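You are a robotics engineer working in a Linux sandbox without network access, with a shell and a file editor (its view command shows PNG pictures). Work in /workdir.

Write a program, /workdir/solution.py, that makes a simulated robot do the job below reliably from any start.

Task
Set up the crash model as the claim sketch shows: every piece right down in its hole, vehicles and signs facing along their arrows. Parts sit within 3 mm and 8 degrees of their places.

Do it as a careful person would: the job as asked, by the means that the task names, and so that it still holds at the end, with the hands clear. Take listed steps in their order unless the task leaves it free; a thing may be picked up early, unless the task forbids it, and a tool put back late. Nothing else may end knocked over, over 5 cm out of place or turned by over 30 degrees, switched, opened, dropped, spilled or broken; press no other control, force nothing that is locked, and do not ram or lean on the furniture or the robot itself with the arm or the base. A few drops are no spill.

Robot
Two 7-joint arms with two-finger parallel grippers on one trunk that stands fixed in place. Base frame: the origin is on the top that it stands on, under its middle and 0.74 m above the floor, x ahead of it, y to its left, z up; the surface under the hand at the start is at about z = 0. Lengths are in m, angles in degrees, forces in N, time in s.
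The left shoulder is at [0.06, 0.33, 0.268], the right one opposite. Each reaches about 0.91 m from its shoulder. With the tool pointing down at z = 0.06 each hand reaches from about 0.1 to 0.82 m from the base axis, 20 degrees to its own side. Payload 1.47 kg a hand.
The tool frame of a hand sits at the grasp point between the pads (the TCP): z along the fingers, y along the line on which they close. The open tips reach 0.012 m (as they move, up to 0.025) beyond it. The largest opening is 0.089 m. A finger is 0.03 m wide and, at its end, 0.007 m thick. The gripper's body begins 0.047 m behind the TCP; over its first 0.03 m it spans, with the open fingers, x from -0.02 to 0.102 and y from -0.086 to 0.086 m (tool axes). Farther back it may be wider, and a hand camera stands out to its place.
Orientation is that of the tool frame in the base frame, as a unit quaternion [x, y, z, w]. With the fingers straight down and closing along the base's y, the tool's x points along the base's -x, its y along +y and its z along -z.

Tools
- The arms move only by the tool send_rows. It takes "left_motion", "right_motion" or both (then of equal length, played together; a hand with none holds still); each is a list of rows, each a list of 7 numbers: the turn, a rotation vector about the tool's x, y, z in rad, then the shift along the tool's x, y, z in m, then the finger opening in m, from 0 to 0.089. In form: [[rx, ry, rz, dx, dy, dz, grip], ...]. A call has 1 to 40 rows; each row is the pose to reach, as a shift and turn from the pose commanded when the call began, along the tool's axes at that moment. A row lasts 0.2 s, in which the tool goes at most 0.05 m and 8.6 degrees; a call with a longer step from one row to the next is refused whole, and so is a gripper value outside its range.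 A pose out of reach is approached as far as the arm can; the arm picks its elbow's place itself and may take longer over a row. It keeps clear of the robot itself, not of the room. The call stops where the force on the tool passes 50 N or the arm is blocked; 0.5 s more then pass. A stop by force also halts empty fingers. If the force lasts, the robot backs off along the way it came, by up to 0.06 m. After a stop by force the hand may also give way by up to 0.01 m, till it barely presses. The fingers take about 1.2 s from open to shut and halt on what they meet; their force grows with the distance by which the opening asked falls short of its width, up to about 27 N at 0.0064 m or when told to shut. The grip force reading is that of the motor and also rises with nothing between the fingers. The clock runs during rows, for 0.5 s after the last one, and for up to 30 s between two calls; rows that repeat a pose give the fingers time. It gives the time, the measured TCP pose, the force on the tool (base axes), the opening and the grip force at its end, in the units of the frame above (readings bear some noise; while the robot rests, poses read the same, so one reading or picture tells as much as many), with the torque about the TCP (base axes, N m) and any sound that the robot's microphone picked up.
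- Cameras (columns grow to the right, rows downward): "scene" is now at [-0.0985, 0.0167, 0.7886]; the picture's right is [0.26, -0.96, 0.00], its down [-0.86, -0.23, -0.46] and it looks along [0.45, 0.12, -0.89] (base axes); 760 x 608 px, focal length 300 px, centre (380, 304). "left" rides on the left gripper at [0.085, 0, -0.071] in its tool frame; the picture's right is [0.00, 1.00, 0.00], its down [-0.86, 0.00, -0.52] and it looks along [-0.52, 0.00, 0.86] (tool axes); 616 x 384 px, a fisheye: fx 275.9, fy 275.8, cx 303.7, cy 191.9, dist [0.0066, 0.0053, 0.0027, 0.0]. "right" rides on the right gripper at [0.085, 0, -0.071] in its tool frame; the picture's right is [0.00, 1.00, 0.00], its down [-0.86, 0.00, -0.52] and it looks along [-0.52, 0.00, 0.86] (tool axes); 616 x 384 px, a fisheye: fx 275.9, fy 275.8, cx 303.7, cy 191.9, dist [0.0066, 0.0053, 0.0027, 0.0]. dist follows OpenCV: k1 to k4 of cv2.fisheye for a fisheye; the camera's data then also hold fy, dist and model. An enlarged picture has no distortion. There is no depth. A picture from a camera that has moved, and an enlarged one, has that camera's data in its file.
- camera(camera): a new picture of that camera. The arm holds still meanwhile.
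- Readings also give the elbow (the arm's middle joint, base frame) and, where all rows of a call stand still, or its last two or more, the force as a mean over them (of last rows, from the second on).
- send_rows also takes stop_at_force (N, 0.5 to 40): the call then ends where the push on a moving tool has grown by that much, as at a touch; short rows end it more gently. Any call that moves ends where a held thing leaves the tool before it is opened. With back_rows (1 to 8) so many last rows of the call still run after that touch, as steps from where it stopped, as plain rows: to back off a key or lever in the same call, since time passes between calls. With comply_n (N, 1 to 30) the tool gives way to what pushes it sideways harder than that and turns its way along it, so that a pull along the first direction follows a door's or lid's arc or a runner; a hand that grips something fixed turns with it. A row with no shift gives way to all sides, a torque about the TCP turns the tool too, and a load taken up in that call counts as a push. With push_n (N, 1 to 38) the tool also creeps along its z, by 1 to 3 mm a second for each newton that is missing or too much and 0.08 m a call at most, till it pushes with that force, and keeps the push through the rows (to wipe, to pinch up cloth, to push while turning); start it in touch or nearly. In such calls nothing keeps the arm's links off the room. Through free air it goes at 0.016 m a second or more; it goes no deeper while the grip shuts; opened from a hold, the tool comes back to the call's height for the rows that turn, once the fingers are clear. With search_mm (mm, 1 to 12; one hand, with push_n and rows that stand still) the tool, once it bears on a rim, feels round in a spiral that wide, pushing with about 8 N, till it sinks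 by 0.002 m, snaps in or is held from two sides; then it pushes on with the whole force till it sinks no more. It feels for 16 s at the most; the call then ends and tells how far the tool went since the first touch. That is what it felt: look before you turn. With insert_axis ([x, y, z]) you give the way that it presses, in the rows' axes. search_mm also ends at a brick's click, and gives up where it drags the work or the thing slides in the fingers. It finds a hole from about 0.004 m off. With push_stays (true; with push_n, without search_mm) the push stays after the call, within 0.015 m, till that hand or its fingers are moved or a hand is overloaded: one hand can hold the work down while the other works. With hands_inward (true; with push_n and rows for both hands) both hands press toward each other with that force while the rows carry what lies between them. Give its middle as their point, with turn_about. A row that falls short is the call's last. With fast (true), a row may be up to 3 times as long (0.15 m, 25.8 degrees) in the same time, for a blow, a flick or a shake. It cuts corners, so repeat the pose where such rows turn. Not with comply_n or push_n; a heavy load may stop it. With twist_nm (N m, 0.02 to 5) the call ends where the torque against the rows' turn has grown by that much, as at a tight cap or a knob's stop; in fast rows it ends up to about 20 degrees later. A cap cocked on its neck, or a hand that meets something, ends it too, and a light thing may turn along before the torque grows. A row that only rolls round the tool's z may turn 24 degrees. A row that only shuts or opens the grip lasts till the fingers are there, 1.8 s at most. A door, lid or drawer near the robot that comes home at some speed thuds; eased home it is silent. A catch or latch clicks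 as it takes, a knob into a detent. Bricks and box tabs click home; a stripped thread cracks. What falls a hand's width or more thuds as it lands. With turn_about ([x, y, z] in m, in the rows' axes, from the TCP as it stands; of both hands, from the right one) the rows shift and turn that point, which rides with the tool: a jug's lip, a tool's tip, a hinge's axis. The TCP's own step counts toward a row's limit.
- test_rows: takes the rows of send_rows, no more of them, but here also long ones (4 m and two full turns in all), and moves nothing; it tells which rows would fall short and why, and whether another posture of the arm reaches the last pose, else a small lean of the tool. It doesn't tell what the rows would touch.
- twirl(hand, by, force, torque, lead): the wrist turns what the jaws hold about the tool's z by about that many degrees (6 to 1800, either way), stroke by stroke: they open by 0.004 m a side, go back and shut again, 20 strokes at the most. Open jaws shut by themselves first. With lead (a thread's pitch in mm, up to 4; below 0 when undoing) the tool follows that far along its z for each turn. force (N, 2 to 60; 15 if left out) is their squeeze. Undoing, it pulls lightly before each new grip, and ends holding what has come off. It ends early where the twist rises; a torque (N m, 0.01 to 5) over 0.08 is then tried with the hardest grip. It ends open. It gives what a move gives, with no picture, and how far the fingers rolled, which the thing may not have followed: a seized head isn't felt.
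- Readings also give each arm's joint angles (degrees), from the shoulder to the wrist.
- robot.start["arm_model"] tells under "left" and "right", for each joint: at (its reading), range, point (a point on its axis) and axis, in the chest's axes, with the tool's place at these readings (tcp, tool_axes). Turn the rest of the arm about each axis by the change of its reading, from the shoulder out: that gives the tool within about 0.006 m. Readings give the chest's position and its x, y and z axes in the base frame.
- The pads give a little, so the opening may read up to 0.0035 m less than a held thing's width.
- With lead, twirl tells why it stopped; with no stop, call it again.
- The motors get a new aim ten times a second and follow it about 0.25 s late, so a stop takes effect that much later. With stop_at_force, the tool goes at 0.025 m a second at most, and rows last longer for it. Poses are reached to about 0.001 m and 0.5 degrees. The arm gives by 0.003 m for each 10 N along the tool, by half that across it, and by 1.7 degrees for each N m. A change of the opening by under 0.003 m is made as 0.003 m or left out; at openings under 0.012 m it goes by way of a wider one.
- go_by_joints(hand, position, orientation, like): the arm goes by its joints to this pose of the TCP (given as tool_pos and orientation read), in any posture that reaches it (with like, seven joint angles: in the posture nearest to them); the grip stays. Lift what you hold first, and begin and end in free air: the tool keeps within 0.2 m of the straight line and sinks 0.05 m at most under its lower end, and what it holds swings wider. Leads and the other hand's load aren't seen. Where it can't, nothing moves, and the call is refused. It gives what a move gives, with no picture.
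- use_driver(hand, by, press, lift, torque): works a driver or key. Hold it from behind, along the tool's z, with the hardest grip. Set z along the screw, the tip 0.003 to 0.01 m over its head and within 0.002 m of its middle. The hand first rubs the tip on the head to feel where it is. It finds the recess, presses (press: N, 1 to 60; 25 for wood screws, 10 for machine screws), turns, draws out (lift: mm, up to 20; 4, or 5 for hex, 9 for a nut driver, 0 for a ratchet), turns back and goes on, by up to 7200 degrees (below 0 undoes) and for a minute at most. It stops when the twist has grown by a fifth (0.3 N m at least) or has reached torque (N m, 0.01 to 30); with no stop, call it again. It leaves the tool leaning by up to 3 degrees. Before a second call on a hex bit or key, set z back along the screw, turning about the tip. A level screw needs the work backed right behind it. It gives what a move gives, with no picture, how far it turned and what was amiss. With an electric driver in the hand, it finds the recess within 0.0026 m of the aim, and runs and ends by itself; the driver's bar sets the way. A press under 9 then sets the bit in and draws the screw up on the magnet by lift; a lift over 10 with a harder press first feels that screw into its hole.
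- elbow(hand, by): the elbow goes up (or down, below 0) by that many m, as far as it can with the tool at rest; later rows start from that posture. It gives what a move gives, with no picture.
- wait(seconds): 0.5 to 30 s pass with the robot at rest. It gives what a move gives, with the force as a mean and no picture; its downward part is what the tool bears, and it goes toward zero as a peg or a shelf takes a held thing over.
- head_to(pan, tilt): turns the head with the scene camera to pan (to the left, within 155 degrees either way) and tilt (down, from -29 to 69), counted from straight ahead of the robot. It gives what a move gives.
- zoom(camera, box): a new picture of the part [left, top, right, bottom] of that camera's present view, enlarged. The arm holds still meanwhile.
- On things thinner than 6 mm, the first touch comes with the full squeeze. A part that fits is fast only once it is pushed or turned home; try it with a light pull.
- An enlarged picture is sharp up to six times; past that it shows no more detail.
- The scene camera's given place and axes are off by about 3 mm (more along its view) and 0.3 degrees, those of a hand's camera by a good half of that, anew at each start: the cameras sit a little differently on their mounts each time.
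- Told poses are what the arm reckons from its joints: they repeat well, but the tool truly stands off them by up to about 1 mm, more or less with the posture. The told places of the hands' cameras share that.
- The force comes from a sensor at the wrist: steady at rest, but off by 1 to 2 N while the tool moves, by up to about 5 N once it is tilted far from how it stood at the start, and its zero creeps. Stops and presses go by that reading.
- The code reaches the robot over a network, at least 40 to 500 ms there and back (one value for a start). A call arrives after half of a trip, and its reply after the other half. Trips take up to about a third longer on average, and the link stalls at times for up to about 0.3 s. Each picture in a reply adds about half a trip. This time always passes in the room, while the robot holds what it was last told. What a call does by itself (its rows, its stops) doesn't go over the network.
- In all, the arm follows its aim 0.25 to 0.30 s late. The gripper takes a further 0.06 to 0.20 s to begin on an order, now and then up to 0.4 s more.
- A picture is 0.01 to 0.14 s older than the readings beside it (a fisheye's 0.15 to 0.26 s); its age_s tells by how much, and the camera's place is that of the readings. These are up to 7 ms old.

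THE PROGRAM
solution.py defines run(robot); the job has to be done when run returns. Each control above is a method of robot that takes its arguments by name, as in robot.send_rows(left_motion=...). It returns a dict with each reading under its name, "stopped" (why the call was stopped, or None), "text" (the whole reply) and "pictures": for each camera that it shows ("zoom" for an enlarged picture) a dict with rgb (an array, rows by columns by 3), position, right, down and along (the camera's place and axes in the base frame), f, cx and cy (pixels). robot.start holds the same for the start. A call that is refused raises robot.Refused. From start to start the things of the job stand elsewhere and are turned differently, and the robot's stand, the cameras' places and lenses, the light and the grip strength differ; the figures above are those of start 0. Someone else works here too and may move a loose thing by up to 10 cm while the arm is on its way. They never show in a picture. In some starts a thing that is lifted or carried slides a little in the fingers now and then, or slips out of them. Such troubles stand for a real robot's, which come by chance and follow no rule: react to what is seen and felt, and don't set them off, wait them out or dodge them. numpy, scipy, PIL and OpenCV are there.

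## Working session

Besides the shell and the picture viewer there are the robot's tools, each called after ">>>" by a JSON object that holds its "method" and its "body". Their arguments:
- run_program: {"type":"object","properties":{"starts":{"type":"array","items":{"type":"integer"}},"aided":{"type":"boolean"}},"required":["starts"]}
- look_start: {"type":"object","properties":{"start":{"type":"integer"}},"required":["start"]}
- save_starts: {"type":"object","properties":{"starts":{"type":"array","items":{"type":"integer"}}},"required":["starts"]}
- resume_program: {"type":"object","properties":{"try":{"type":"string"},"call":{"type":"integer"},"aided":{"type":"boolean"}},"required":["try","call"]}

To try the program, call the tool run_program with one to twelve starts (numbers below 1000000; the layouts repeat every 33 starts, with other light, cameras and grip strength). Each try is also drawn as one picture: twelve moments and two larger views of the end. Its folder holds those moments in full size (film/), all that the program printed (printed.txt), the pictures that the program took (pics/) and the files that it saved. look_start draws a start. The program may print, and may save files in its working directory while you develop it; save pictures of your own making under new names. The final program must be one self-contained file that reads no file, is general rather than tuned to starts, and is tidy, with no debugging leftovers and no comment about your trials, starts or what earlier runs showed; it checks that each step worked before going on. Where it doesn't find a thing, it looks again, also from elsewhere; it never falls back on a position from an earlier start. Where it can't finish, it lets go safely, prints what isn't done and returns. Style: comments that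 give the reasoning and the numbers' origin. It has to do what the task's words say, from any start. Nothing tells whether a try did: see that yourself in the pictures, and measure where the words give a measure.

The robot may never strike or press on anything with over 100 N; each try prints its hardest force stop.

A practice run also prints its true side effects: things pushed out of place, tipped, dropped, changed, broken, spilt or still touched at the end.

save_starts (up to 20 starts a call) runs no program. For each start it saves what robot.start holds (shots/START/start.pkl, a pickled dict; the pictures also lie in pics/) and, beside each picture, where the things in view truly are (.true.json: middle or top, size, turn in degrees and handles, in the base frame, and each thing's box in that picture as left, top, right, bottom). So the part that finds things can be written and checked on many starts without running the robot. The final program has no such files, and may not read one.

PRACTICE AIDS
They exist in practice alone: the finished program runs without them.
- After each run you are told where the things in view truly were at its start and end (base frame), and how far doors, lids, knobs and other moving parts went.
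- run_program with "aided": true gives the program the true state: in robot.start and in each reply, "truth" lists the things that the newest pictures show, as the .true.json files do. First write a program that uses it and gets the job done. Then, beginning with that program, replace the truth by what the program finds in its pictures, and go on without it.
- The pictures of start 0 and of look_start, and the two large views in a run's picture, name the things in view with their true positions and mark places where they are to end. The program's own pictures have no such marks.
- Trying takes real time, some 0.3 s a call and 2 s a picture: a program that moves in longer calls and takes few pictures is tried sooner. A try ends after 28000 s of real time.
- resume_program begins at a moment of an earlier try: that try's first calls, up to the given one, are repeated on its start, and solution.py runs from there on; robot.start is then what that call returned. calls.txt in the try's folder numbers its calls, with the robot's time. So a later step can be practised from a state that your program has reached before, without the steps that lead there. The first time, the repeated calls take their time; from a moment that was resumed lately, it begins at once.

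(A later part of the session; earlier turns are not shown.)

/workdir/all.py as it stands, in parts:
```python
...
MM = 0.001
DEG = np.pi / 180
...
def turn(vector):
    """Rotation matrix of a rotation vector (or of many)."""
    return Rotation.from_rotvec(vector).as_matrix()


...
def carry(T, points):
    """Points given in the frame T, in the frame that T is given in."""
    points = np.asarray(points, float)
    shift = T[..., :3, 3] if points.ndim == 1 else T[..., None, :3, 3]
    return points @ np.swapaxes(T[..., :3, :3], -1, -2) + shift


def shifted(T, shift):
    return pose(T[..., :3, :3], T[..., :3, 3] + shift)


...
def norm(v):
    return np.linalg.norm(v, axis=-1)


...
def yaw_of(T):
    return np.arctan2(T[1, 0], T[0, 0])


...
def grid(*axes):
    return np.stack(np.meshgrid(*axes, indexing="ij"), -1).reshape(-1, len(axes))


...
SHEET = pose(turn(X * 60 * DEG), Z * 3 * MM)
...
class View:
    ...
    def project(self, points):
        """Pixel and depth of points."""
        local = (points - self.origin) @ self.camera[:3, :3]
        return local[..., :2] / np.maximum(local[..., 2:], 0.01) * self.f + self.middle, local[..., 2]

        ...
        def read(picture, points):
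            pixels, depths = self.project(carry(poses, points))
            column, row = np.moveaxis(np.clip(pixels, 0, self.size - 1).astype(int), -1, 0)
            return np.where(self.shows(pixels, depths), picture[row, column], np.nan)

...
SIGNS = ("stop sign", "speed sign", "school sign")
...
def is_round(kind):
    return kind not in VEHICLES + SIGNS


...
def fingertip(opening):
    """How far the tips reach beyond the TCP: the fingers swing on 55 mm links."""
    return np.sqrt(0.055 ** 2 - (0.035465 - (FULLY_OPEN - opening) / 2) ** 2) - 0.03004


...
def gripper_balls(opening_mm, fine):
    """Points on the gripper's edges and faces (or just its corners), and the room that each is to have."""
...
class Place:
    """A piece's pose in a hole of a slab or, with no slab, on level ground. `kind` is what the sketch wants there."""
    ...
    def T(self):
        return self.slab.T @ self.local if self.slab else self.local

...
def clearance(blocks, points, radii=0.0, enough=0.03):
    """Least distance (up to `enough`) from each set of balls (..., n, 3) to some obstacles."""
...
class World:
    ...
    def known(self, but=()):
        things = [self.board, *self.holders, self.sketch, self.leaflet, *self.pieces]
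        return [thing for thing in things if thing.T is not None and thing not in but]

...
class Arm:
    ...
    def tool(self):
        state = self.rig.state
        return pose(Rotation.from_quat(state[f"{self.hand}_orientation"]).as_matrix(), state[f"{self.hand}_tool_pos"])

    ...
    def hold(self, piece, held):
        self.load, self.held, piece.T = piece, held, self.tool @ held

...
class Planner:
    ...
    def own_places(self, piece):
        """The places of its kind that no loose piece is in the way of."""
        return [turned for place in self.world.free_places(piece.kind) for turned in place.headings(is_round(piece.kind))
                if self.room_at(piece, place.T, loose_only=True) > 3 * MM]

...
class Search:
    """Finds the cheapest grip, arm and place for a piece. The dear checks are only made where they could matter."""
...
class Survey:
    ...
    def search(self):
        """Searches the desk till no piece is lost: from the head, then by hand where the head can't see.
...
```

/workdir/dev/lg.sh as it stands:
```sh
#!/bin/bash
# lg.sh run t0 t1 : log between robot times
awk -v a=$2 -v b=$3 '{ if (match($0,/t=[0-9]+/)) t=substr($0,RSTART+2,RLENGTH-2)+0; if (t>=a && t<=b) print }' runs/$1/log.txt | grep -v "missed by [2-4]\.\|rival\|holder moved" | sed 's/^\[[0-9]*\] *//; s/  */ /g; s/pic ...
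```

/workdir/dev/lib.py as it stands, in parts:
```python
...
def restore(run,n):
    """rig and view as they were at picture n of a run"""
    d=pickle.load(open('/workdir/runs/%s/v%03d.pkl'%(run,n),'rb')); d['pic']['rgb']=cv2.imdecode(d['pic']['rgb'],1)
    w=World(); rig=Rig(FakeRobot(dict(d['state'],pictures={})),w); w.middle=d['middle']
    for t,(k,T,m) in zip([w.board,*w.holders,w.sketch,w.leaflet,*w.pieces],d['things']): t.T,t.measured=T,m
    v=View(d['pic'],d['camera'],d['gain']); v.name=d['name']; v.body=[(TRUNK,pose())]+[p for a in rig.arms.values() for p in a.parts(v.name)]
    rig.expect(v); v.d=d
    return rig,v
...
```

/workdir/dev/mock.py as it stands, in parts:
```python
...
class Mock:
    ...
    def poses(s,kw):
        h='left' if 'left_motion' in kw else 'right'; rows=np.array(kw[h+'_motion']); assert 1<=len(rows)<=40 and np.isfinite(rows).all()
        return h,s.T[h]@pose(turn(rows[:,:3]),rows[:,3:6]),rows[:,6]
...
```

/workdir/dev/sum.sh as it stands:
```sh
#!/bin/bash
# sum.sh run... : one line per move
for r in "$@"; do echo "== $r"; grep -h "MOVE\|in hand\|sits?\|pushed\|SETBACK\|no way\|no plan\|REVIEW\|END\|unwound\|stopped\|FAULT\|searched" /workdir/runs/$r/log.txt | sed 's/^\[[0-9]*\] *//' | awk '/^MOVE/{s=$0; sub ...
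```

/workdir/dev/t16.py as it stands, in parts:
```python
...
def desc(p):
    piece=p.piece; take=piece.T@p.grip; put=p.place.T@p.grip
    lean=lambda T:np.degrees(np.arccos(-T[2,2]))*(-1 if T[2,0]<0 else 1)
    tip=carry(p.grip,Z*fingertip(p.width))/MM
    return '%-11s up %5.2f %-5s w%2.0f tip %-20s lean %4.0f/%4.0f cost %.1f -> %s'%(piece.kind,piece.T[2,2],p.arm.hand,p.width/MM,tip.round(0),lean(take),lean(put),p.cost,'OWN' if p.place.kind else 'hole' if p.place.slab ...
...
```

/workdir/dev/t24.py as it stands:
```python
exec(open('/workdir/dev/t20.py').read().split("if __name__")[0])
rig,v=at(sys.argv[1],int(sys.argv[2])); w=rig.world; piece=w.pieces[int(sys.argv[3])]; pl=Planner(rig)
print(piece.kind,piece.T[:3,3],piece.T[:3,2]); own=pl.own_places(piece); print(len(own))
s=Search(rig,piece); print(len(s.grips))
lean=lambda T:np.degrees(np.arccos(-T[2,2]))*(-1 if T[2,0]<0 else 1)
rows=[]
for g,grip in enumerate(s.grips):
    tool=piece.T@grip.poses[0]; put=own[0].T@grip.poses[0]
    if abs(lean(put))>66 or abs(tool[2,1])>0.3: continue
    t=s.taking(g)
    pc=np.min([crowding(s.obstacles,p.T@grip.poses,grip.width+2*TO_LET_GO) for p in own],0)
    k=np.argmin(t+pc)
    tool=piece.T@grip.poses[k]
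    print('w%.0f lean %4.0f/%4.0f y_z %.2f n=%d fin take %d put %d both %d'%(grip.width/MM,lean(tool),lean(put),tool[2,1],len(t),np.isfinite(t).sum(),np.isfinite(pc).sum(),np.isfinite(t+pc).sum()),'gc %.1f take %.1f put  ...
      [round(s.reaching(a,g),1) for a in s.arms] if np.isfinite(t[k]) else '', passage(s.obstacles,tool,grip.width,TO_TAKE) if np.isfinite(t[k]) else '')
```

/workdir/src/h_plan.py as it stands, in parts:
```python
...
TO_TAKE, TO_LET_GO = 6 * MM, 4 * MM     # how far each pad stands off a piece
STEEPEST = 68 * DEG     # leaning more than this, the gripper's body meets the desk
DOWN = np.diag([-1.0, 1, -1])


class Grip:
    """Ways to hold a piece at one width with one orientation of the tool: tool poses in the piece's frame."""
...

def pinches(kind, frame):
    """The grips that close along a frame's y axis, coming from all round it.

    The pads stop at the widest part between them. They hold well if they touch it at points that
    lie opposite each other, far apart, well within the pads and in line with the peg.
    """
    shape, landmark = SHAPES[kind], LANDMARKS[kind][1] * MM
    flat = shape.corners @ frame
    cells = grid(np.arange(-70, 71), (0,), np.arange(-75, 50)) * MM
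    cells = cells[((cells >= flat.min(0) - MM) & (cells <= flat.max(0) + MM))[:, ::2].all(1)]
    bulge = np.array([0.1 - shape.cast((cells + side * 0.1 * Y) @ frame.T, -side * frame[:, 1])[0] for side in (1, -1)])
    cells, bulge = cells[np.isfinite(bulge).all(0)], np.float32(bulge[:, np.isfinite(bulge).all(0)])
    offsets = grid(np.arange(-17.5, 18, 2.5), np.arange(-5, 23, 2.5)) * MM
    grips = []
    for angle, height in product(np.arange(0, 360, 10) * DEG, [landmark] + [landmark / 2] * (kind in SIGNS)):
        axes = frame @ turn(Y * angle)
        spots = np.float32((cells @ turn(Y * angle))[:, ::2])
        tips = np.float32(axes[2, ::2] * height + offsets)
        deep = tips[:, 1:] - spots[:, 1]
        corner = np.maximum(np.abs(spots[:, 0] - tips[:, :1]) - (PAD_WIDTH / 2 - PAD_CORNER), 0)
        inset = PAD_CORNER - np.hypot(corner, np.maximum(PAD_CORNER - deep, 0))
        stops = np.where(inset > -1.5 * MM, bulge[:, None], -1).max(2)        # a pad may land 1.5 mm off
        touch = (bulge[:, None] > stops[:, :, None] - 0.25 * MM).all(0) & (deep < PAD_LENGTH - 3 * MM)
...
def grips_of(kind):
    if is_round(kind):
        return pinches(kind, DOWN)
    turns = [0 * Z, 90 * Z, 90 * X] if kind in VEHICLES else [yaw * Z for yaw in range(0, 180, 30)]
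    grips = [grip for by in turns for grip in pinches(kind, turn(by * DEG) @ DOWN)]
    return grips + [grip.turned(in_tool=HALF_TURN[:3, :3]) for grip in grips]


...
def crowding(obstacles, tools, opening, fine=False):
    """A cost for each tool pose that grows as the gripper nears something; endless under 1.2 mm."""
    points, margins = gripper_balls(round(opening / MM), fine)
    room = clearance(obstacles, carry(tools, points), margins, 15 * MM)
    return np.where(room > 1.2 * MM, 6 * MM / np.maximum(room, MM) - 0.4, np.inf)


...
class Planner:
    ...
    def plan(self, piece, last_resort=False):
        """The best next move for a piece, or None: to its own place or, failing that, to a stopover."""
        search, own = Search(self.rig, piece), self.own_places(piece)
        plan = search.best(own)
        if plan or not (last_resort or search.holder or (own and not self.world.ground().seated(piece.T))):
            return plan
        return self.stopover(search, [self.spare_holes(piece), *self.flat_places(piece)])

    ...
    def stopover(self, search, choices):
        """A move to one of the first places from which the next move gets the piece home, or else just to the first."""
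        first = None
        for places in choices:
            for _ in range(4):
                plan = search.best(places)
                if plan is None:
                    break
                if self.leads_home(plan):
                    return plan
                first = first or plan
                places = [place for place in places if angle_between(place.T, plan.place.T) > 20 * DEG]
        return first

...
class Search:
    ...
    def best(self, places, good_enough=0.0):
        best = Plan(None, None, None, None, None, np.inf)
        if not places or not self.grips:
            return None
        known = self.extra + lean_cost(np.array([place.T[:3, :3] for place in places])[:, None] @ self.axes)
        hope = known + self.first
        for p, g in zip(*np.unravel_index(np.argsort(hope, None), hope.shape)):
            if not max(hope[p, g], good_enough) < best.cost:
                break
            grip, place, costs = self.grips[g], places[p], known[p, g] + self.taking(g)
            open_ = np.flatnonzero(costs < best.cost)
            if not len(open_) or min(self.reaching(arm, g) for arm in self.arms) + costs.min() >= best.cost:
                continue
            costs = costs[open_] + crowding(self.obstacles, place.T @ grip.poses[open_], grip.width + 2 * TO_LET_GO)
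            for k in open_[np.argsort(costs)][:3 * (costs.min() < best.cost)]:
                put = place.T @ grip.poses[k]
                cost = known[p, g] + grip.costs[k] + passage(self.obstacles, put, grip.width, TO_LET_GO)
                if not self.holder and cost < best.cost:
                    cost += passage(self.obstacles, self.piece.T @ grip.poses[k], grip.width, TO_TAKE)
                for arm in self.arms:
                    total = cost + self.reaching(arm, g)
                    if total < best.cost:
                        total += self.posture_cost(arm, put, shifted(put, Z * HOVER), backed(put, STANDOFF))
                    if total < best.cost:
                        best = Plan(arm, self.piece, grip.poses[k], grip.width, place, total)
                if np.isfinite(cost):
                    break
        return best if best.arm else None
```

```bash
cd /workdir; cat > dev/plib.py <<'EOF'
exec(open('/workdir/dev/t16.py').read().split("if __name__")[0])
W=pickle.load(open('runs/012_start1/world.pkl','rb'))
def at(run,n):
    rig,v=restore(run,n); w=rig.world; w.places=[Place(w.board,T,k) for h,T,k in W['places']]
    for p in w.pieces:
        for pl in w.places:
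            if p.T is not None and pl.kind==p.kind and norm((p.T-pl.T)[:3,3])<0.003: p.place=pl
    for h,(k,held) in v.d['held'].items():
        if k:
            a=rig.arms[h]; p=min((p for p in w.pieces if p.kind==k),key=lambda p:norm((p.T-a.tool@held)[:3,3])); a.hold(p,held); a.grip=0
    return rig,v
lean=lambda T:np.degrees(np.arccos(-T[2,2]))*(-1 if T[2,0]<0 else 1)
EOF
sed -i '1s#.*#exec(open("/workdir/dev/plib.py").read())#' dev/t24.py; python dev/t24.py 016_start27 111 5
```

```text
hydrant [ 0.167 -0.142  0.008] [-0.908  0.417 -0.034]
4
420
w15 lean  -63/  30 y_z 0.26 n=38 fin take 0 put 26 both 0 gc 4.2 take inf put inf extra 12.0  
w16 lean  -63/  30 y_z 0.26 n=54 fin take 0 put 0 both 0 gc 3.5 take inf put inf extra 12.0  
w15 lean  -54/  40 y_z 0.26 n=29 fin take 0 put 15 both 0 gc 4.1 take inf put inf extra 13.6  
w16 lean  -54/  40 y_z 0.26 n=50 fin take 0 put 0 both 0 gc 2.2 take inf put inf extra 13.6  
w15 lean  -44/  50 y_z 0.26 n=27 fin take 0 put 15 both 0 gc 2.3 take inf put inf extra 9.0  
w16 lean  -44/  50 y_z 0.26 n=54 fin take 0 put 0 both 0 gc 2.7 take inf put inf extra 9.0  
w15 lean  -35/  60 y_z 0.26 n=35 fin take 0 put 26 both 0 gc 2.5 take inf put inf extra 5.3  
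w16 lean  -35/  60 y_z 0.26 n=62 fin take 0 put 0 both 0 gc 3.9 take inf put inf extra 5.3  
w15 lean  -62/  30 y_z 0.00 n=38 fin take 0 put 26 both 0 gc 4.2 take inf put inf extra 11.9  
w16 lean  -62/  30 y_z 0.00 n=54 fin take 0 put 0 both 0 gc 3.5 take inf put inf extra 11.9  
w15 lean  -52/  40 y_z 0.00 n=29 fin take 0 put 15 both 0 gc 4.1 take inf put inf extra 13.6  
w16 lean  -52/  40 y_z 0.00 n=50 fin take 0 put 0 both 0 gc 2.2 take inf put inf extra 13.6  
w15 lean  -42/  50 y_z 0.00 n=27 fin take 2 put 15 both 0 gc 2.3 take 3.4 put inf extra 8.9 [inf, inf] inf
w16 lean  -42/  50 y_z 0.00 n=54 fin take 3 put 0 both 0 gc 2.7 take 3.9 put inf extra 8.9 [inf, inf] inf
w15 lean  -32/  60 y_z 0.00 n=35 fin take 3 put 26 both 0 gc 2.5 take 3.4 put inf extra 5.2 [inf, inf] inf
w16 lean  -32/  60 y_z 0.00 n=62 fin take 4 put 0 both 0 gc 3.9 take 4.9 put inf extra 5.2 [inf, inf] 1.0346858217889516
w15 lean  -63/  30 y_z -0.26 n=38 fin take 0 put 26 both 0 gc 4.2 take inf put inf extra 12.0  
w16 lean  -63/  30 y_z -0.26 n=54 fin take 0 put 0 both 0 gc 3.5 take inf put inf extra 12.0  
w15 lean  -54/  40 y_z -0.26 n=29 fin take 0 put 15 both 0 gc 4.1 take inf put inf extra 13.6  
w16 lean  -54/  40 y_z -0.26 n=50 fin take 0 put 0 both 0 gc 2.2 take inf put inf extra 13.6  
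w15 lean  -44/  50 y_z -0.26 n=27 fin take 0 put 15 both 0 gc 2.3 take inf put inf extra 9.0  
w16 lean  -44/  50 y_z -0.26 n=54 fin take 0 put 0 both 0 gc 2.7 take inf put inf extra 9.0  
w15 lean  -35/  60 y_z -0.26 n=35 fin take 0 put 26 both 0 gc 2.5 take inf put inf extra 5.3  
w16 lean  -35/  60 y_z -0.26 n=62 fin take 0 put 0 both 0 gc 3.9 take inf put inf extra 5.3  
w15 lean   35/ -60 y_z -0.26 n=35 fin take 0 put 0 both 0 gc 4.1 take inf put inf extra 0.6  
w16 lean   35/ -60 y_z -0.26 n=62 fin take 0 put 0 both 0 gc 2.5 take inf put inf extra 0.6  
w15 lean   44/ -50 y_z -0.26 n=27 fin take 0 put 15 both 0 gc 2.2 take inf put 0.2 extra 1.0  
w16 lean   44/ -50 y_z -0.26 n=54 fin take 0 put 0 both 0 gc 2.8 take inf put inf extra 1.0  
w15 lean   54/ -40 y_z -0.26 n=29 fin take 0 put 15 both 0 gc 2.2 take inf put 0.2 extra 1.4  
w16 lean   54/ -40 y_z -0.26 n=50 fin take 0 put 0 both 0 gc 2.8 take inf put inf extra 1.4  
w15 lean   63/ -30 y_z -0.26 n=38 fin take 0 put 26 both 0 gc 2.3 take inf put 0.2 extra 2.0  
w16 lean   63/ -30 y_z -0.26 n=54 fin take 0 put 0 both 0 gc 3.8 take inf put inf extra 2.0  
w15 lean   32/ -60 y_z -0.00 n=35 fin take 3 put 0 both 0 gc 4.1 take inf put inf extra 0.5  
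w16 lean   32/ -60 y_z -0.00 n=62 fin take 4 put 0 both 0 gc 2.5 take inf put inf extra 0.5  
w15 lean   42/ -50 y_z -0.00 n=27 fin take 2 put 15 both 0 gc 2.2 take inf put 0.2 extra 0.9  
w16 lean   42/ -50 y_z -0.00 n=54 fin take 3 put 0 both 0 gc 2.8 take inf put inf extra 0.9  
w15 lean   52/ -40 y_z -0.00 n=29 fin take 4 put 15 both 0 gc 2.2 take inf put 0.2 extra 1.3  
w16 lean   52/ -40 y_z -0.00 n=50 fin take 3 put 0 both 0 gc 2.8 take inf put inf extra 1.3  
w15 lean   62/ -30 y_z -0.00 n=38 fin take 1 put 26 both 0 gc 2.3 take inf put 0.2 extra 1.9  
w16 lean   62/ -30 y_z -0.00 n=54 fin take 6 put 0 both 0 gc 3.8 take inf put inf extra 1.9  
w15 lean   35/ -60 y_z 0.26 n=35 fin take 0 put 0 both 0 gc 4.1 take inf put inf extra 0.6  
w16 lean   35/ -60 y_z 0.26 n=62 fin take 0 put 0 both 0 gc 2.5 take inf put inf extra 0.6  
w15 lean   44/ -50 y_z 0.26 n=27 fin take 0 put 15 both 0 gc 2.2 take inf put 0.2 extra 1.0  
w16 lean   44/ -50 y_z 0.26 n=54 fin take 0 put 0 both 0 gc 2.8 take inf put inf extra 1.0  
w15 lean   54/ -40 y_z 0.26 n=29 fin take 0 put 15 both 0 gc 2.2 take inf put 0.2 extra 1.4  
w16 lean   54/ -40 y_z 0.26 n=50 fin take 0 put 0 both 0 gc 2.8 take inf put inf extra 1.4  
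w15 lean   63/ -30 y_z 0.26 n=38 fin take 0 put 26 both 0 gc 2.3 take inf put 0.2 extra 2.0  
w16 lean   63/ -30 y_z 0.26 n=54 fin take 0 put 0 both 0 gc 3.8 take inf put inf extra 2.0  
```

```bash
cd /workdir; cat > dev/t25.py <<'EOF'
exec(open("/workdir/dev/plib.py").read())
rig,v=at(sys.argv[1],int(sys.argv[2])); w=rig.world; piece=w.pieces[int(sys.argv[3])]; pl=Planner(rig)
own=pl.own_places(piece)
s=Search(rig,piece)
for g,grip in enumerate(s.grips):
    tool=piece.T@grip.poses[0]
    if abs(lean(tool)-52)>3 or abs(tool[2,1])>0.1: continue
    for k,P in enumerate(grip.poses):
        pts,m=gripper_balls(round(grip.width/MM+12),False)
        a=carry(piece.T@P,pts); b=carry(own[0].T@P,pts)
        print('w%.0f'%(grip.width/MM),carry(P,Z*fingertip(grip.width))/MM,'%.1f'%grip.costs[k],'take %.1f put %.1f'%(clearance(s.obstacles,a,m)/MM,clearance(s.obstacles,b,m)/MM))
EOF
python dev/t25.py 016_start27 111 5 | head -32
```

```text
w15 [11.182 -0.046 18.12 ] 2.2 take -13.8 put 3.2
w15 [12.789 -0.052 16.205] 1.9 take -15.4 put 2.6
w15 [14.396 -0.059 14.29 ] 1.9 take -16.9 put 2.5
w15 [16.003 -0.065 12.374] 1.8 take -18.5 put 2.5
w15 [17.61  -0.072 10.459] 1.8 take -20.0 put 2.5
w15 [19.217 -0.078  8.544] 1.8 take -21.5 put 0.7
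w15 [20.824 -0.085  6.629] 1.9 take -23.1 put -1.2
w15 [22.431 -0.091  4.714] 2.0 take -24.6 put -3.2
w15 [24.038 -0.098  2.799] 2.1 take -26.2 put -5.1
w15 [ 9.267 -0.038 16.513] 1.9 take -11.9 put 2.7
w15 [10.874 -0.044 14.598] 1.6 take -13.4 put 2.5
w15 [12.481 -0.051 12.683] 1.5 take -15.0 put 2.5
w15 [ 7.352 -0.03  14.906] 1.9 take -9.9 put 2.5
w15 [ 8.959 -0.037 12.991] 1.6 take -11.4 put 2.5
w15 [ 5.437 -0.022 13.299] 1.9 take -7.9 put 2.5
w15 [ 7.044 -0.029 11.384] 1.6 take -9.5 put 2.5
w15 [ 3.522 -0.014 11.692] 1.9 take -6.0 put 2.5
w15 [ 5.129 -0.021  9.777] 1.6 take -7.5 put 1.9
w15 [ 1.607 -0.007 10.085] 1.9 take -4.0 put 2.2
w15 [ 3.214 -0.013  8.17 ] 1.6 take -5.5 put 0.3
w15 [-0.308  0.001  8.478] 1.9 take -2.0 put 0.6
w15 [ 1.299 -0.005  6.563] 1.6 take -3.6 put -1.3
w15 [-2.223  0.009  6.871] 1.9 take -0.1 put -1.0
w15 [-0.616  0.003  4.956] 1.6 take -1.6 put -2.9
w15 [-4.138  0.017  5.264] 1.9 take 1.9 put -2.6
w15 [-2.531  0.01   3.349] 1.6 take 0.4 put -4.5
w15 [-6.053  0.025  3.657] 2.2 take 3.9 put -4.2
w15 [-4.446  0.018  1.742] 1.8 take 2.3 put -6.1
w15 [-6.362  0.026  0.135] 4.1 take 4.3 put -7.7
w16 [11.865 -0.048  5.638] 2.8 take -14.1 put -2.2
w16 [13.472 -0.055  3.723] 2.5 take -15.6 put -4.1
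w16 [15.079 -0.061  1.808] 2.5 take -17.1 put -6.0
```

```bash
cd /workdir; bash dev/lg.sh 016_start19 779 906 | cut -c1-200; for r in 1 13 22 6; do bash dev/sum.sh 016_start$r | cut -c1-230 | grep -v "OWN t=[0-9]*: [0-9.]* [0-9.]* [0-9.]* L[-0-9.]* C[0-9.]*$"; done
```

```text
#123l t=789 examined tree as tree 0.86 [ 281.6 -381.9 34.3] moved 1.6 up 1.00 gap 0.1 plain
trued 0.86 -> 0.84 [-0.06 -0.13 0.13]
truth: err [-0.3 2.4 -0.6] yaw 43 tilt 0/0 z 0.035
replan tree up 1.00 left w32 tip [-1. -7. 27.] lean -20/-20 cost 2.6 -> OWN
gripped True gap 31.7 of 32.0 off [-0.05 0.08 0.41]
#124l t=798 yaws ['2:0.80', '17:0.84', '37:0.85', '47:0.88', '53:0.88', '64:0.83']
in hand: share 0.88 moved [-0.08 -0.2 0.06] [ 0.81 0.1 52.85]
truth: err [-0.1 2.4 -0.3] yaw 5 tilt 1/1 z 0.079
put tree up 1.00 left w32 tip [-6. -4. 27.] lean -20/-20 cost 0.2 -> OWN
posture off [-25. 0. 25. -0. -2. 0. 2.] links 100 mm
#125l t=804 in hand: share 0.87 moved [-0.05 1.37 -0.45] [ 1.19 0.23 -0.03]
truth: err [ 0.3 -1.5 -0.3] yaw 5 tilt 1/1 z 0.131
refit board share 0.82 [ 2.39 -0.65 -0.71] [ 0.15 -0.15 0.03]
#126l t=809 in hand: share 0.89 moved [-0.1 -0.17 0.46] [-0.82 -0. -0.03]
truth: err [-0.1 -2. -0.5] yaw 5 tilt 1/2 z 0.067
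refit board share 0.89 [ 0.04 -0.2 0.46] [ 0.03 -0.03 0.02]
pushed: left 7.6 drift [ 0.39 -1.17 -4.4 ] [0.03 0.24 0.14] force [0.3, -0.7, 5.9]
eased [-0.5 0.8 1. ] [0.4, -2.2, 1.2]
bearings left [-0.6 0.8 1.1] 0.2 deg
#127l t=818 in hand: share 0.91 moved [-0.65 -0.06 -0.25] [-0.15 1. -0.01]
truth: err [-0.6 -1.9 -0.7] yaw 5 tilt 1/1 z 0.066
refit board share 0.90 [-0.05 0.06 -0.09] [ 0.02 -0.08 -0.02]
pushed: left 9.3 drift [ 1.04 -1.41 -3.09] [ 0.32 -0.03 -0.29] force [-0.1, -0.2, 6.4]
eased [-1.3 2. 0.2] [-0.7, 0.4, 1.7]
bearings left [-1.6 1.9 0.2] 0.4 deg
#128l t=829 in hand: share 0.90 moved [0.26 0.17 0.28] [-0.03 -0.74 -0.01]
truth: err [-0.1 -2.4 -0.1] yaw 5 tilt 1/2 z 0.066
refit board share 0.90 [ 0.26 -0.25 0.02] [ 0.01 0.01 -0.03]
pushed: left 0.4 drift [ 0.11 -0.53 -11.11] [-0.27 -0.24 -0.02] force [0.7, -0.5, 5.7]
eased [-0.2 0.4 0.4] [1.5, -2.1, -0.9]
#129l t=840 refit board share 0.89 [-0.37 0.26 -0.04] [-0.05 0.05 0.05]
sits? tree left share 0.91 [0.56 0.06 0.33] [ 0.27 -1.04 0.03]
truth: err [-0.5 -1. -1.6] yaw -2 tilt 0/0 z 0.046
no plan for barrel
MOVE tree up 1.00 left w32 tip [ 7. -2. 26.] lean -9/-10 cost 3.5 -> OWN t=840
posture off [ 23. 1. -24. -0. 6. 0. -4.] links 100 mm
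bearings left [ 1.3 -1.38 2.46] 0.4 deg
#130l t=848 refit holder share 0.85 [ 0.72 -0.36 0.34] [-0.14 -0.11 0.19]
examined tree as tree 0.86 [447.1 569. 34.3] moved 0.2 up 1.00 gap 0.2 plain
trued 0.86 -> 0.84 [ 0. -0.02 -0.04]
truth: err [ 0.1 1.1 -0.7] yaw 0 tilt 0/0 z 0.035
replan tree up 1.00 left w32 tip [ 9. -5. 27.] lean -10/-10 cost 2.0 -> OWN
gripped True gap 31.7 of 32.0 off [-1.34 0.7 -0.52]
bearings left [-1.24 0.6 -0.72] 0.4 deg
#131l t=858 yaws ['89:0.82', '9:0.82', '28:0.80', '47:0.81', '66:0.82', '83:0.84']
in hand: share 0.84 moved [-0.75 1.35 0.11] [ 2.02 -0.61 82.71]
truth: err [ 1. -0.2 -0.8] yaw -7 tilt 2/2 z 0.08
put tree up 1.00 left w32 tip [ -5. -10. 26.] lean -10/-11 cost 0.1 -> OWN
posture off [-6. 0. 6. 0. 0. -0. -0.] links 100 mm
#132l t=862 searched: 0.59 -> 0.88
in hand: share 0.88 moved [-0.11 -1.49 -3.61] [-1.95 -0.7 0.1 ]
truth: err [-0.2 1.5 0.1] yaw -5 tilt 2/2 z 0.126
refit board share 0.85 [0.05 1.97 0.23] [-0.04 0.1 -0.04]
put tree up 1.00 left w32 tip [ -4. -11. 30.] lean -11/-10 cost 0.1 -> OWN
posture off [-3. -0. 3. 0. 1. -0. -0.] links 100 mm
#133l t=870 in hand: share 0.90 moved [-0.34 0.55 -0.02] [0.3 0.23 0.03]
truth: err [-1.1 -2.2 0.1] yaw -5 tilt 0/0 z 0.13
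refit board share 0.95 [-1.57 -2.73 -0.39] [-0.06 0.1 -0. ]
#134l t=874 in hand: share 0.83 moved [-0.49 -0.16 -0.46] [-0.18 0.54 0.02]
truth: err [-1.2 -2.2 -0.4] yaw -5 tilt 1/0 z 0.065
refit board share 0.92 [ 0.09 -0.67 0.35] [-0.02 0.18 0.07]
pushed: left 7.8 drift [ 0.85 -0.01 -3.81] [ 0.19 0.14 -0.14] force [-1.7, 0.9, 8.7]
eased [-0.2 0.2 0.1] [1.7, -1.1, 1.5]
#135l t=884 in hand: share 0.84 moved [-0.12 0.11 0.26] [ 0.25 -0.08 0. ]
truth: err [-1.8 -3. -0.4] yaw -5 tilt 1/1 z 0.066
refit board share 0.92 [0.03 0.09 0.01] [0.03 0.03 0. ]
pushed: left 10.2 drift [ 1.02 -1.03 -1.8 ] [-0.15 -0.37 -0.2 ] force [-1.6, 0.1, 9.5]
eased [-0.7 0.4 -0.1] [-0.2, 0.3, 3.1]
#136l t=895 in hand: share 0.84 moved [-0.1 0.22 0.15] [ 0.25 -0.1 -0.01]
truth: err [-1.5 -2.2 -0.1] yaw -5 tilt 1/1 z 0.066
refit board share 0.93 [-0.03 0.03 -0.02] [-0.03 -0.02 -0.02]
pushed: left 0.9 drift [ 1.42 1.82 -10.85] [ 0.43 0.04 -0.4 ] force [1.1, 2.4, 6.3]
eased [0. 0. 0.] [2.3, 0.7, -0.2]
bearings left [-1.19 -0. -0.75] 0.5 deg
#137l t=906 refit board share 0.91 [-0.05 0.12 -0.09] [ 0.1 -0.06 0.02]
refit holder share 0.86 [-1.61 -1.37 0.19] [0.65 0.06 0.02]
sits? tree left share 0.97 [0.08 0.42 1.4 ] [ 0.8 -0.27 -0.05]
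truth: err [-1.8 -2.2 -1.3] yaw -3 tilt 0/0 z 0.046
no plan for barrel
MOVE lamp up 1.00 left w13 tip [ 5. -5. 48.] lean -10/-10 cost 3.3 -> OWN t=906
posture off [ 4. 0. -6. -1. 4. 1. -2.] links 100 mm
== 016_start1

barrel up 1.00 left w15 lean -20/-20 cost 3.9 -> OWN t=421: 0.89 0.93 0.89 L6.7 L-0.6 C0.91
stop sign up 1.00 right w5 lean 20/20 cost 2.8 -> OWN t=553: [searched: 0.54 -> 0.74] 0.74 0.76 0.77 L-18.6 C0.21 [SETBACK the stop sign didn't stay]
stop sign up -0.09 left w27 lean -35/60 cost 12.8 -> OWN t=606: 0.86 0.93 0.84 L2.0 L2.2 C0.92
tree up 1.00 left w32 lean -20/-20 cost 3.6 -> OWN t=773: 0.88 0.91 0.92 L8.0 0.91 L7.9 0.90 L0.2 C0.90
lamp up 1.00 left w13 lean -10/-10 cost 3.3 -> OWN t=829: 0.97 0.84 0.92 L0.4 C0.93 [REVIEW t=866] [END [] 872.1]
== 016_start13

car up 0.00 left w68 lean 60/-30 cost 15.5 -> OWN t=155: [unwound [-47. -28.   1. 105.   1. 104.  -1.]] [no way] [SETBACK the car didn't come between the pads]
car up 0.00 left w20 lean -30/-31 cost 3.9 -> flat [ 0.   1.  -0.2] t=191: [SETBACK the car is not where it was]
pickup up -0.11 right w24 lean 6/7 cost 4.1 -> flat [ 0.   1.  -0.1] t=258: 0.79 0.74 [stopped: send_rows stopped in row 6 (right hand): the force on the too]
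pickup up -0.11 left w74 lean 56/-40 cost 14.1 -> OWN t=299: 0.86 0.71 0.78 [SETBACK the pickup won't go in] 0.80 [stopped: send_rows stopped in row 6 (left hand): the force on the tool]
van up 0.94 left w24 lean 40/60 cost 6.4 -> OWN t=415: [no way] 0.85 0.89 0.87 L0.8 C0.83
stop sign up 1.00 left w5 lean 0/0 cost 2.1 -> OWN t=691: 0.76 [searched: 0.58 -> 0.46] 0.58 0.79 L0.6 C0.94
school sign up 1.00 right w5 lean -0/0 cost 2.8 -> OWN t=822: 0.85 [searched: 0.68 -> 0.47] 0.68 0.69 L0.5 C0.79
lamp up 1.00 left w13 lean -10/-10 cost 3.3 -> OWN t=955: 0.95 0.81 0.94 L-0.5 C0.93 [REVIEW t=996] [END [] 1002.6]
== 016_start22

lamp up 1.00 right w13 lean -20/-20 cost 3.3 -> OWN t=811: 0.97 0.94 0.87 L-0.3 C0.85 [REVIEW t=846] [END [] 851.8]
== 016_start6

pickup up 1.00 left w26 lean 60/60 cost 7.5 -> hole t=262: [no way] [no way] [SETBACK there is no grip on the pickup] [no plan for pickup]
van up -0.09 right w27 lean 12/11 cost 4.8 -> flat [ 0.  -1.  -0.1] t=273: 0.90 0.81 [stopped: send_rows stopped in row 6 (right hand): the force on the too]
stop sign up 1.00 left w5 lean -0/0 cost 2.1 -> OWN t=600: [searched: 0.58 -> 0.43] 0.58 0.75 0.83 L0.5 C0.96
pickup up 1.00 left w74 lean -20/-20 cost 7.3 -> hole t=828: 0.88 0.91 0.89 L0.8 C0.82
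lamp up 1.00 left w13 lean -10/-10 cost 3.3 -> OWN t=942: 0.93 0.80 0.91 L-0.7 C0.95 [REVIEW t=978] [END [] 983.7]
```

```bash
cd /workdir; cp -r src src_bak3; python - <<'EOF'
import re
def sub(f,a,b,n=1):
    s=open(f).read(); assert s.count(a)>=1,(f,a); open(f,'w').write(s.replace(a,b) if n==0 else s.replace(a,b,n))
f='src/h_plan.py'
sub(f,'''    offsets = grid(np.arange(-17.5, 18, 2.5), np.arange(-5, 23, 2.5)) * MM
    grips = []
    for angle, height in product(np.arange(0, 360, 10) * DEG, [landmark] + [landmark / 2] * (kind in SIGNS)):''',
'''    # To stand a short piece up, one corner of each pad comes close to the desk and the other to the board.
    fine = 0.5 if shape.radius < 0.025 else 1
    offsets = grid(np.arange(-17.5, 18, 2.5 * fine), np.arange(-5, 23 * fine, 2.5 * fine)) * MM
    grips = []
    for angle, height in product(np.arange(0, 360, 10 * fine) * DEG, [landmark] + [landmark / 2] * (kind in SIGNS)):''')
EOF
python dev/t24.py 016_start27 111 5 | grep "y_z -\?0.00"; cat > dev/t26.py <<'EOF'
exec(open("/workdir/dev/plib.py").read())
rig,v=at(sys.argv[1],int(sys.argv[2])); w=rig.world
for p in w.known(): print(p.kind,(p.centre/MM).round(),'%.2f'%p.T[2,2], '%.0f'%(yaw_of(p.T)/DEG), p.T[:3,2].round(2))
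EOF
python dev/t26.py 016_start19 103
```

```text
w15 lean  -67/  25 y_z 0.00 n=136 fin take 0 put 107 both 0 gc 3.9 take inf put inf extra 10.3  
w15 lean  -62/  30 y_z 0.00 n=136 fin take 0 put 98 both 0 gc 4.2 take inf put inf extra 11.9  
w15 lean  -57/  35 y_z 0.00 n=107 fin take 0 put 73 both 0 gc 4.5 take inf put inf extra 13.9  
w16 lean  -57/  35 y_z 0.00 n=19 fin take 0 put 0 both 0 gc 3.7 take inf put inf extra 13.9  
w15 lean  -52/  40 y_z 0.00 n=106 fin take 0 put 68 both 0 gc 4.2 take inf put inf extra 13.6  
w16 lean  -52/  40 y_z 0.00 n=19 fin take 0 put 0 both 0 gc 2.8 take inf put inf extra 13.6  
w15 lean  -47/  45 y_z 0.00 n=92 fin take 0 put 65 both 0 gc 4.2 take inf put inf extra 11.1  
w16 lean  -47/  45 y_z 0.00 n=35 fin take 0 put 0 both 0 gc 3.4 take inf put inf extra 11.1  
w15 lean  -42/  50 y_z 0.00 n=92 fin take 15 put 62 both 0 gc 4.5 take 5.1 put inf extra 8.9 [inf, inf] inf
w16 lean  -42/  50 y_z 0.00 n=36 fin take 5 put 0 both 0 gc 2.7 take 3.9 put inf extra 8.9 [inf, inf] inf
w15 lean  -37/  55 y_z 0.00 n=79 fin take 12 put 59 both 0 gc 3.3 take 4.0 put inf extra 6.9 [inf, inf] inf
w16 lean  -37/  55 y_z 0.00 n=53 fin take 8 put 0 both 0 gc 3.2 take 4.3 put inf extra 6.9 [inf, inf] inf
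w15 lean  -32/  60 y_z 0.00 n=85 fin take 14 put 64 both 0 gc 3.4 take 4.2 put inf extra 5.2 [inf, inf] inf
w16 lean  -32/  60 y_z 0.00 n=67 fin take 11 put 0 both 0 gc 3.9 take 4.9 put inf extra 5.2 [inf, inf] 1.0346858217889516
w15 lean  -27/  65 y_z 0.00 n=72 fin take 9 put 62 both 0 gc 4.0 take 4.6 put inf extra 3.7 [np.float64(2.3), np.float64(4.8)] 0.6541100779090224
w16 lean  -27/  65 y_z 0.00 n=67 fin take 9 put 0 both 0 gc 2.9 take 4.1 put inf extra 3.7 [np.float64(2.0), np.float64(5.3)] 1.3035589101370793
w15 lean   27/ -65 y_z -0.00 n=72 fin take 9 put 0 both 0 gc 3.9 take inf put inf extra 0.4  
w16 lean   27/ -65 y_z -0.00 n=67 fin take 9 put 0 both 0 gc 2.9 take inf put inf extra 0.4  
w15 lean   32/ -60 y_z -0.00 n=85 fin take 14 put 0 both 0 gc 4.1 take inf put inf extra 0.5  
w16 lean   32/ -60 y_z -0.00 n=67 fin take 11 put 0 both 0 gc 3.1 take inf put inf extra 0.5  
w15 lean   37/ -55 y_z -0.00 n=79 fin take 12 put 15 both 0 gc 3.0 take inf put 1.2 extra 0.7  
w16 lean   37/ -55 y_z -0.00 n=53 fin take 8 put 0 both 0 gc 3.7 take inf put inf extra 0.7  
w15 lean   42/ -50 y_z -0.00 n=92 fin take 15 put 62 both 0 gc 3.0 take inf put 0.1 extra 0.9  
w16 lean   42/ -50 y_z -0.00 n=36 fin take 5 put 0 both 0 gc 3.5 take inf put inf extra 0.9  
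w15 lean   47/ -45 y_z -0.00 n=92 fin take 15 put 65 both 0 gc 3.1 take inf put 0.1 extra 1.1  
w16 lean   47/ -45 y_z -0.00 n=35 fin take 7 put 0 both 0 gc 2.6 take inf put inf extra 1.1  
w15 lean   52/ -40 y_z -0.00 n=106 fin take 17 put 68 both 0 gc 3.2 take inf put 0.1 extra 1.3  
w16 lean   52/ -40 y_z -0.00 n=19 fin take 4 put 0 both 0 gc 3.6 take inf put inf extra 1.3  
w15 lean   57/ -35 y_z -0.00 n=107 fin take 13 put 73 both 0 gc 3.3 take inf put 0.2 extra 1.6  
w16 lean   57/ -35 y_z -0.00 n=19 fin take 4 put 0 both 0 gc 3.7 take inf put inf extra 1.6  
w15 lean   62/ -30 y_z -0.00 n=136 fin take 4 put 98 both 0 gc 3.4 take inf put 0.2 extra 1.9  
w15 lean   67/ -25 y_z -0.00 n=136 fin take 0 put 107 both 0 gc 3.5 take inf put 0.2 extra 2.2  
board [348. 118.  10.] 1.00 -90 [ 0. -0.  1.]
holder [ 339. -198.    9.] 1.00 -90 [-0.  0.  1.]
holder [341. 434.   9.] 1.00 -90 [ 0.   -0.01  1.  ]
sketch [602. -95. 132.] 1.00 -89 [0. 0. 1.]
leaflet [587. 377. 132.] 1.00 -91 [0. 0. 1.]
car [327. 158.  27.] 1.00 -90 [ 0. -0.  1.]
pickup [319.  85.  29.] 1.00 15 [ 0. -0.  1.]
van [370.  -7.  30.] 1.00 90 [ 0. -0.  1.]
bus [436. 139.  32.] 1.00 180 [ 0. -0.  1.]
marker [380. 106.  42.] 1.00 -90 [ 0. -0.  1.]
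hydrant [279. 184.  29.] 1.00 -90 [ 0. -0.  1.]
barrel [243.  96.  27.] 1.00 -90 [ 0. -0.  1.]
barrel [346. 322.   9.] -0.08 113 [ 0.97  0.23 -0.08]
stop sign [ 373. -143.   46.] 1.00 -180 [-0. -0.  1.]
stop sign [372. 377.  46.] 1.00 -180 [-0. -0.  1.]
speed sign [372. 487.  46.] 1.00 180 [-0. -0.  1.]
school sign [ 352. -348.   39.] 1.00 49 [ 0. -0.  1.]
tree [ 283. -383.   34.] 1.00 -22 [-0. -0.  1.]
tree [447. 569.  34.] 1.00 -123 [-0.   -0.03  1.  ]
lamp [ 433. -197.   49.] 1.00 -90 [-0. -0.  1.]
```

```bash
cd /workdir; sed -i 's/abs(lean(tool)-52)>3/abs(lean(tool)-float(sys.argv[4]))>2/' dev/t25.py; python dev/t25.py 016_start27 111 5 57 | awk '$(NF-2)>-1.5 && $NF>-3'; echo;  python dev/t25.py 016_start27 111 5 62 | awk '$(NF-2)>-2.5 && $NF>-2'; python dev/t26.py 016_start27 111 | grep "hydrant\|board"
```

```text
w15 [-2.355  0.01   8.825] 2.5 take -0.8 put 2.0
w15 [-3.379  0.014  8.108] 2.5 take 0.0 put 1.3
w15 [-2.662  0.011  7.084] 1.9 take -0.4 put 0.2
w15 [-1.945  0.008  6.06 ] 1.7 take -1.1 put -0.8
w15 [-4.403  0.018  7.391] 2.5 take 0.3 put 0.6
w15 [-3.686  0.015  6.367] 1.9 take 0.6 put -0.5
w15 [-2.969  0.012  5.343] 1.7 take -0.1 put -1.5
w15 [-2.252  0.009  4.319] 1.6 take -0.7 put -2.5
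w15 [-5.427  0.022  6.674] 2.5 take 0.6 put -0.2
w15 [-4.71   0.019  5.65 ] 1.9 take 1.0 put -1.2
w15 [-3.993  0.016  4.626] 1.7 take 1.0 put -2.2
w15 [-6.451  0.026  5.957] 2.5 take 0.9 put -0.9
w15 [-5.734  0.023  4.933] 1.9 take 1.3 put -1.9
w15 [-5.017  0.02   3.909] 1.7 take 1.7 put -2.9
w15 [-7.474  0.03   5.24 ] 2.8 take 1.2 put -1.6
w15 [-6.758  0.028  4.216] 2.1 take 1.6 put -2.6
w15 [-8.498  0.035  4.523] 3.7 take 1.4 put -2.3

w15 [-1.54   0.006  9.667] 2.5 take -2.4 put 3.8
w15 [-3.248  0.013 10.125] 4.2 take -2.3 put 3.9
w15 [-2.623  0.011  9.042] 2.5 take -1.8 put 3.3
w15 [-1.998  0.008  7.96 ] 1.9 take -1.9 put 2.2
w15 [-4.33   0.018  9.5  ] 4.2 take -2.0 put 3.7
w15 [-3.705  0.015  8.417] 2.5 take -1.6 put 2.7
w15 [-3.08   0.013  7.335] 1.9 take -1.1 put 1.6
w15 [-2.455  0.01   6.252] 1.7 take -1.4 put 0.5
w15 [-1.83   0.007  5.17 ] 1.6 take -2.0 put -0.6
w15 [-5.413  0.022  8.875] 4.2 take -1.8 put 3.1
w15 [-4.788  0.02   7.792] 2.5 take -1.3 put 2.0
w15 [-4.163  0.017  6.71 ] 1.9 take -0.9 put 1.0
w15 [-3.538  0.014  5.627] 1.7 take -0.4 put -0.1
w15 [-2.913  0.012  4.545] 1.6 take -0.9 put -1.2
w15 [-6.495  0.026  8.25 ] 4.2 take -1.6 put 2.5
w15 [-5.87   0.024  7.167] 2.5 take -1.1 put 1.4
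w15 [-5.245  0.021  6.085] 1.9 take -0.6 put 0.3
w15 [-4.62   0.019  5.002] 1.7 take -0.2 put -0.8
w15 [-3.995  0.016  3.92 ] 1.6 take 0.2 put -1.8
w15 [-7.578  0.031  7.625] 4.2 take -1.3 put 1.9
w15 [-6.953  0.028  6.542] 2.5 take -0.8 put 0.8
w15 [-6.328  0.026  5.46 ] 1.9 take -0.4 put -0.3
w15 [-5.703  0.023  4.377] 1.7 take 0.1 put -1.4
w15 [-8.035  0.033  5.917] 2.7 take -0.6 put 0.2
w15 [-7.41   0.03   4.835] 2.0 take -0.1 put -0.9
w15 [-9.118  0.037  5.292] 3.4 take -0.4 put -0.5
w15 [-8.493  0.035  4.21 ] 2.6 take 0.1 put -1.5
board [350.  21.  10.] 1.00 -90 [-0.   -0.01  1.  ]
hydrant [ 160. -138.    8.] -0.03 -31 [-0.91  0.42 -0.03]
```

```bash
cd /workdir; cat > dev/ed.py <<'EOF'
def sub(f,a,b):
    f='/workdir/src/'+f; s=open(f).read(); assert s.count(a)==1,(f,s.count(a),a); open(f,'w').write(s.replace(a,b))
EOF
python - <<'EOF'
exec(open('/workdir/dev/ed.py').read())
f='h_plan.py'
sub(f,'''DOWN = np.diag([-1.0, 1, -1])
''','''DOWN = np.diag([-1.0, 1, -1])
# To stand one of these up, one corner of each pad has to come close to the desk and the other to the board.
SHORT = ("barrel", "hydrant")
''')
sub(f,'''def pinches(kind, frame):
    """The grips that close along a frame's y axis, coming from all round it.''','''def pinches(kind, frame, sweep=360):
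    """The grips that close along a frame's y axis, coming from so many degrees round it.''')
sub(f,'''    # To stand a short piece up, one corner of each pad comes close to the desk and the other to the board.
    fine = 0.5 if shape.radius < 0.025 else 1
''','''    fine = 0.5 if kind in SHORT else 1
''')
sub(f,"np.arange(0, 360, 10 * fine)","np.arange(0, sweep, 10 * fine)")
sub(f,'''    if is_round(kind):
        return pinches(kind, DOWN)
''','''    if is_round(kind):        # across it, or end to end
        return pinches(kind, DOWN) + pinches(kind, turn(X * 90 * DEG) @ DOWN, sweep=1)
''')
sub(f,'''            costs = costs[open_] + crowding(self.obstacles, place.T @ grip.poses[open_], grip.width + 2 * TO_LET_GO)
            for k in open_[np.argsort(costs)][:3 * (costs.min() < best.cost)]:
                put = place.T @ grip.poses[k]
''','''            # A peg that is let go a little early drops the rest of the way.
            puts = shifted(place.T, Z * 3 * MM * (self.piece.kind in SHORT and place.slab is not None)) @ grip.poses
            costs = costs[open_] + crowding(self.obstacles, puts[open_], grip.width + 2 * TO_LET_GO)
            for k in open_[np.argsort(costs)][:3 * (costs.min() < best.cost)]:
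                put = puts[k]
''')
sub(f,"            for _ in range(4):\n                plan = search.best(places)","            for _ in range(7):\n                plan = search.best(places)")
EOF
cat > dev/t27.py <<'EOF'
exec(open("/workdir/dev/plib.py").read())
for a in sys.argv[1:]:
    run,n,i=a.split(':'); rig,v=at(run,int(n)); w=rig.world; piece=w.pieces[int(i)]; piece.measured=True; pl=Planner(rig); print(a)
    for k in range(4):
        t=time.time(); p=pl.plan(piece,True)
        if not p: print('none'); break
        print(desc(p),(p.place.T[:3,3]/MM).round(),p.place.T[:3,2].round(2),'%.1fs'%(time.time()-t)); piece.T=p.place.T
        if p.place.kind: break
EOF
python dev/t27.py 016_start27:107:5 016_start27:111:5 016_start19:103:7
```

```text
016_start27:107:5
hydrant     up -0.03 left  w16 tip [-3. -0. 13.]        lean  -33/ -33 cost 7.0 -> flat [-1. -0. -0.] [ 168. -141.    8.] [-0.9   0.44 -0.03] 7.2s
hydrant     up -0.03 left  w15 tip [ 2.  0. 20.]        lean    2/   2 cost 6.2 -> flat [-1. -0. -0.] [ 161. -146.    8.] [-0.07  1.   -0.03] 14.0s
hydrant     up -0.03 left  w15 tip [-7. -0.  7.]        lean   62/ -30 cost 11.2 -> OWN [281.  87.  20.] [-0.  0.  1.] 0.4s
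016_start27:111:5
hydrant     up -0.03 left  w16 tip [ 2. -0. 12.]        lean   -3/  -3 cost 5.3 -> flat [-1.  0. -0.] [ 181. -166.    8.] [-0.09  1.   -0.03] 8.5s
hydrant     up -0.03 left  w15 tip [-7.  0.  7.]        lean   62/ -30 cost 10.4 -> OWN [280.  87.  20.] [-0.   -0.01  1.  ] 0.4s
016_start19:103:7
barrel      up -0.08 left  w32 tip [ 3. -0.  7.]        lean   -5/  -5 cost 5.2 -> flat [-0.9  0.5 -0.1] [ 262. -230.   27.] [-0.23  0.97 -0.08] 2.3s
barrel      up -0.08 left  w15 tip [-7.  3.  7.]        lean   65/ -30 cost 9.6 -> OWN [327. 228.  20.] [ 0. -0.  1.] 0.3s
```

```bash
cd /workdir; ls runs | tr '\n' ' ' | cut -c1-1500; echo; ls v | tr '\n' ' ' | cut -c1-1200; ls runs/016_start27 | head -20; cat > dev/t28.py <<'EOF'
exec(open("/workdir/dev/plib.py").read())
best=None
for n in range(1,60):
    try: rig,v=restore('016_start27',n)
    except Exception as e: continue
    w=rig.world
    if w.leaflet.T is None: continue
    px,d=v.project(carry(w.leaflet.T@SHEET,grid((-.2,.2),(0,.29),(0,))))
    ins=((px>=0)&(px<v.size)).all(1).mean()
    if ins>0.4: print(n,v.name,v.f,ins)
EOF
python dev/t28.py
```

```text
002_start1 004_start0 005_start0 006_start0 006_start1 006_start2 006_start3 006_start4 006_start5 007_start0 007_start1 007_start13 007_start2 007_start27 007_start3 007_start4 008_start0 008_start16 008_start19 008_start6 009_start0 010_start0 010_start27 010_start6 011_start17 011_start26 011_start27 011_start31 011_start6 012_start1 012_start13 012_start19 012_start22 012_start26 012_start31 013_start1 013_start13 013_start22 014_start1 015_start1 015_start13 015_start19 015_start22 015_start27 015_start6 016_start1 016_start13 016_start19 016_start22 016_start27 016_start6 mock_012_start1_0 mock_012_start22_1 

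m.png m2.png 
calls.txt
film
film.png
log.txt
pics
printed.txt
solution.py
v001.pkl
v002.pkl
v003.pkl
v004.pkl
v005.pkl
v006.pkl
v007.pkl
v008.pkl
v009.pkl
v010.pkl
v011.pkl
v012.pkl
v013.pkl
4 scene 1200.2 0.5
5 scene 478.8 1.0
37 scene 478.8 1.0
54 scene 478.8 1.0
```

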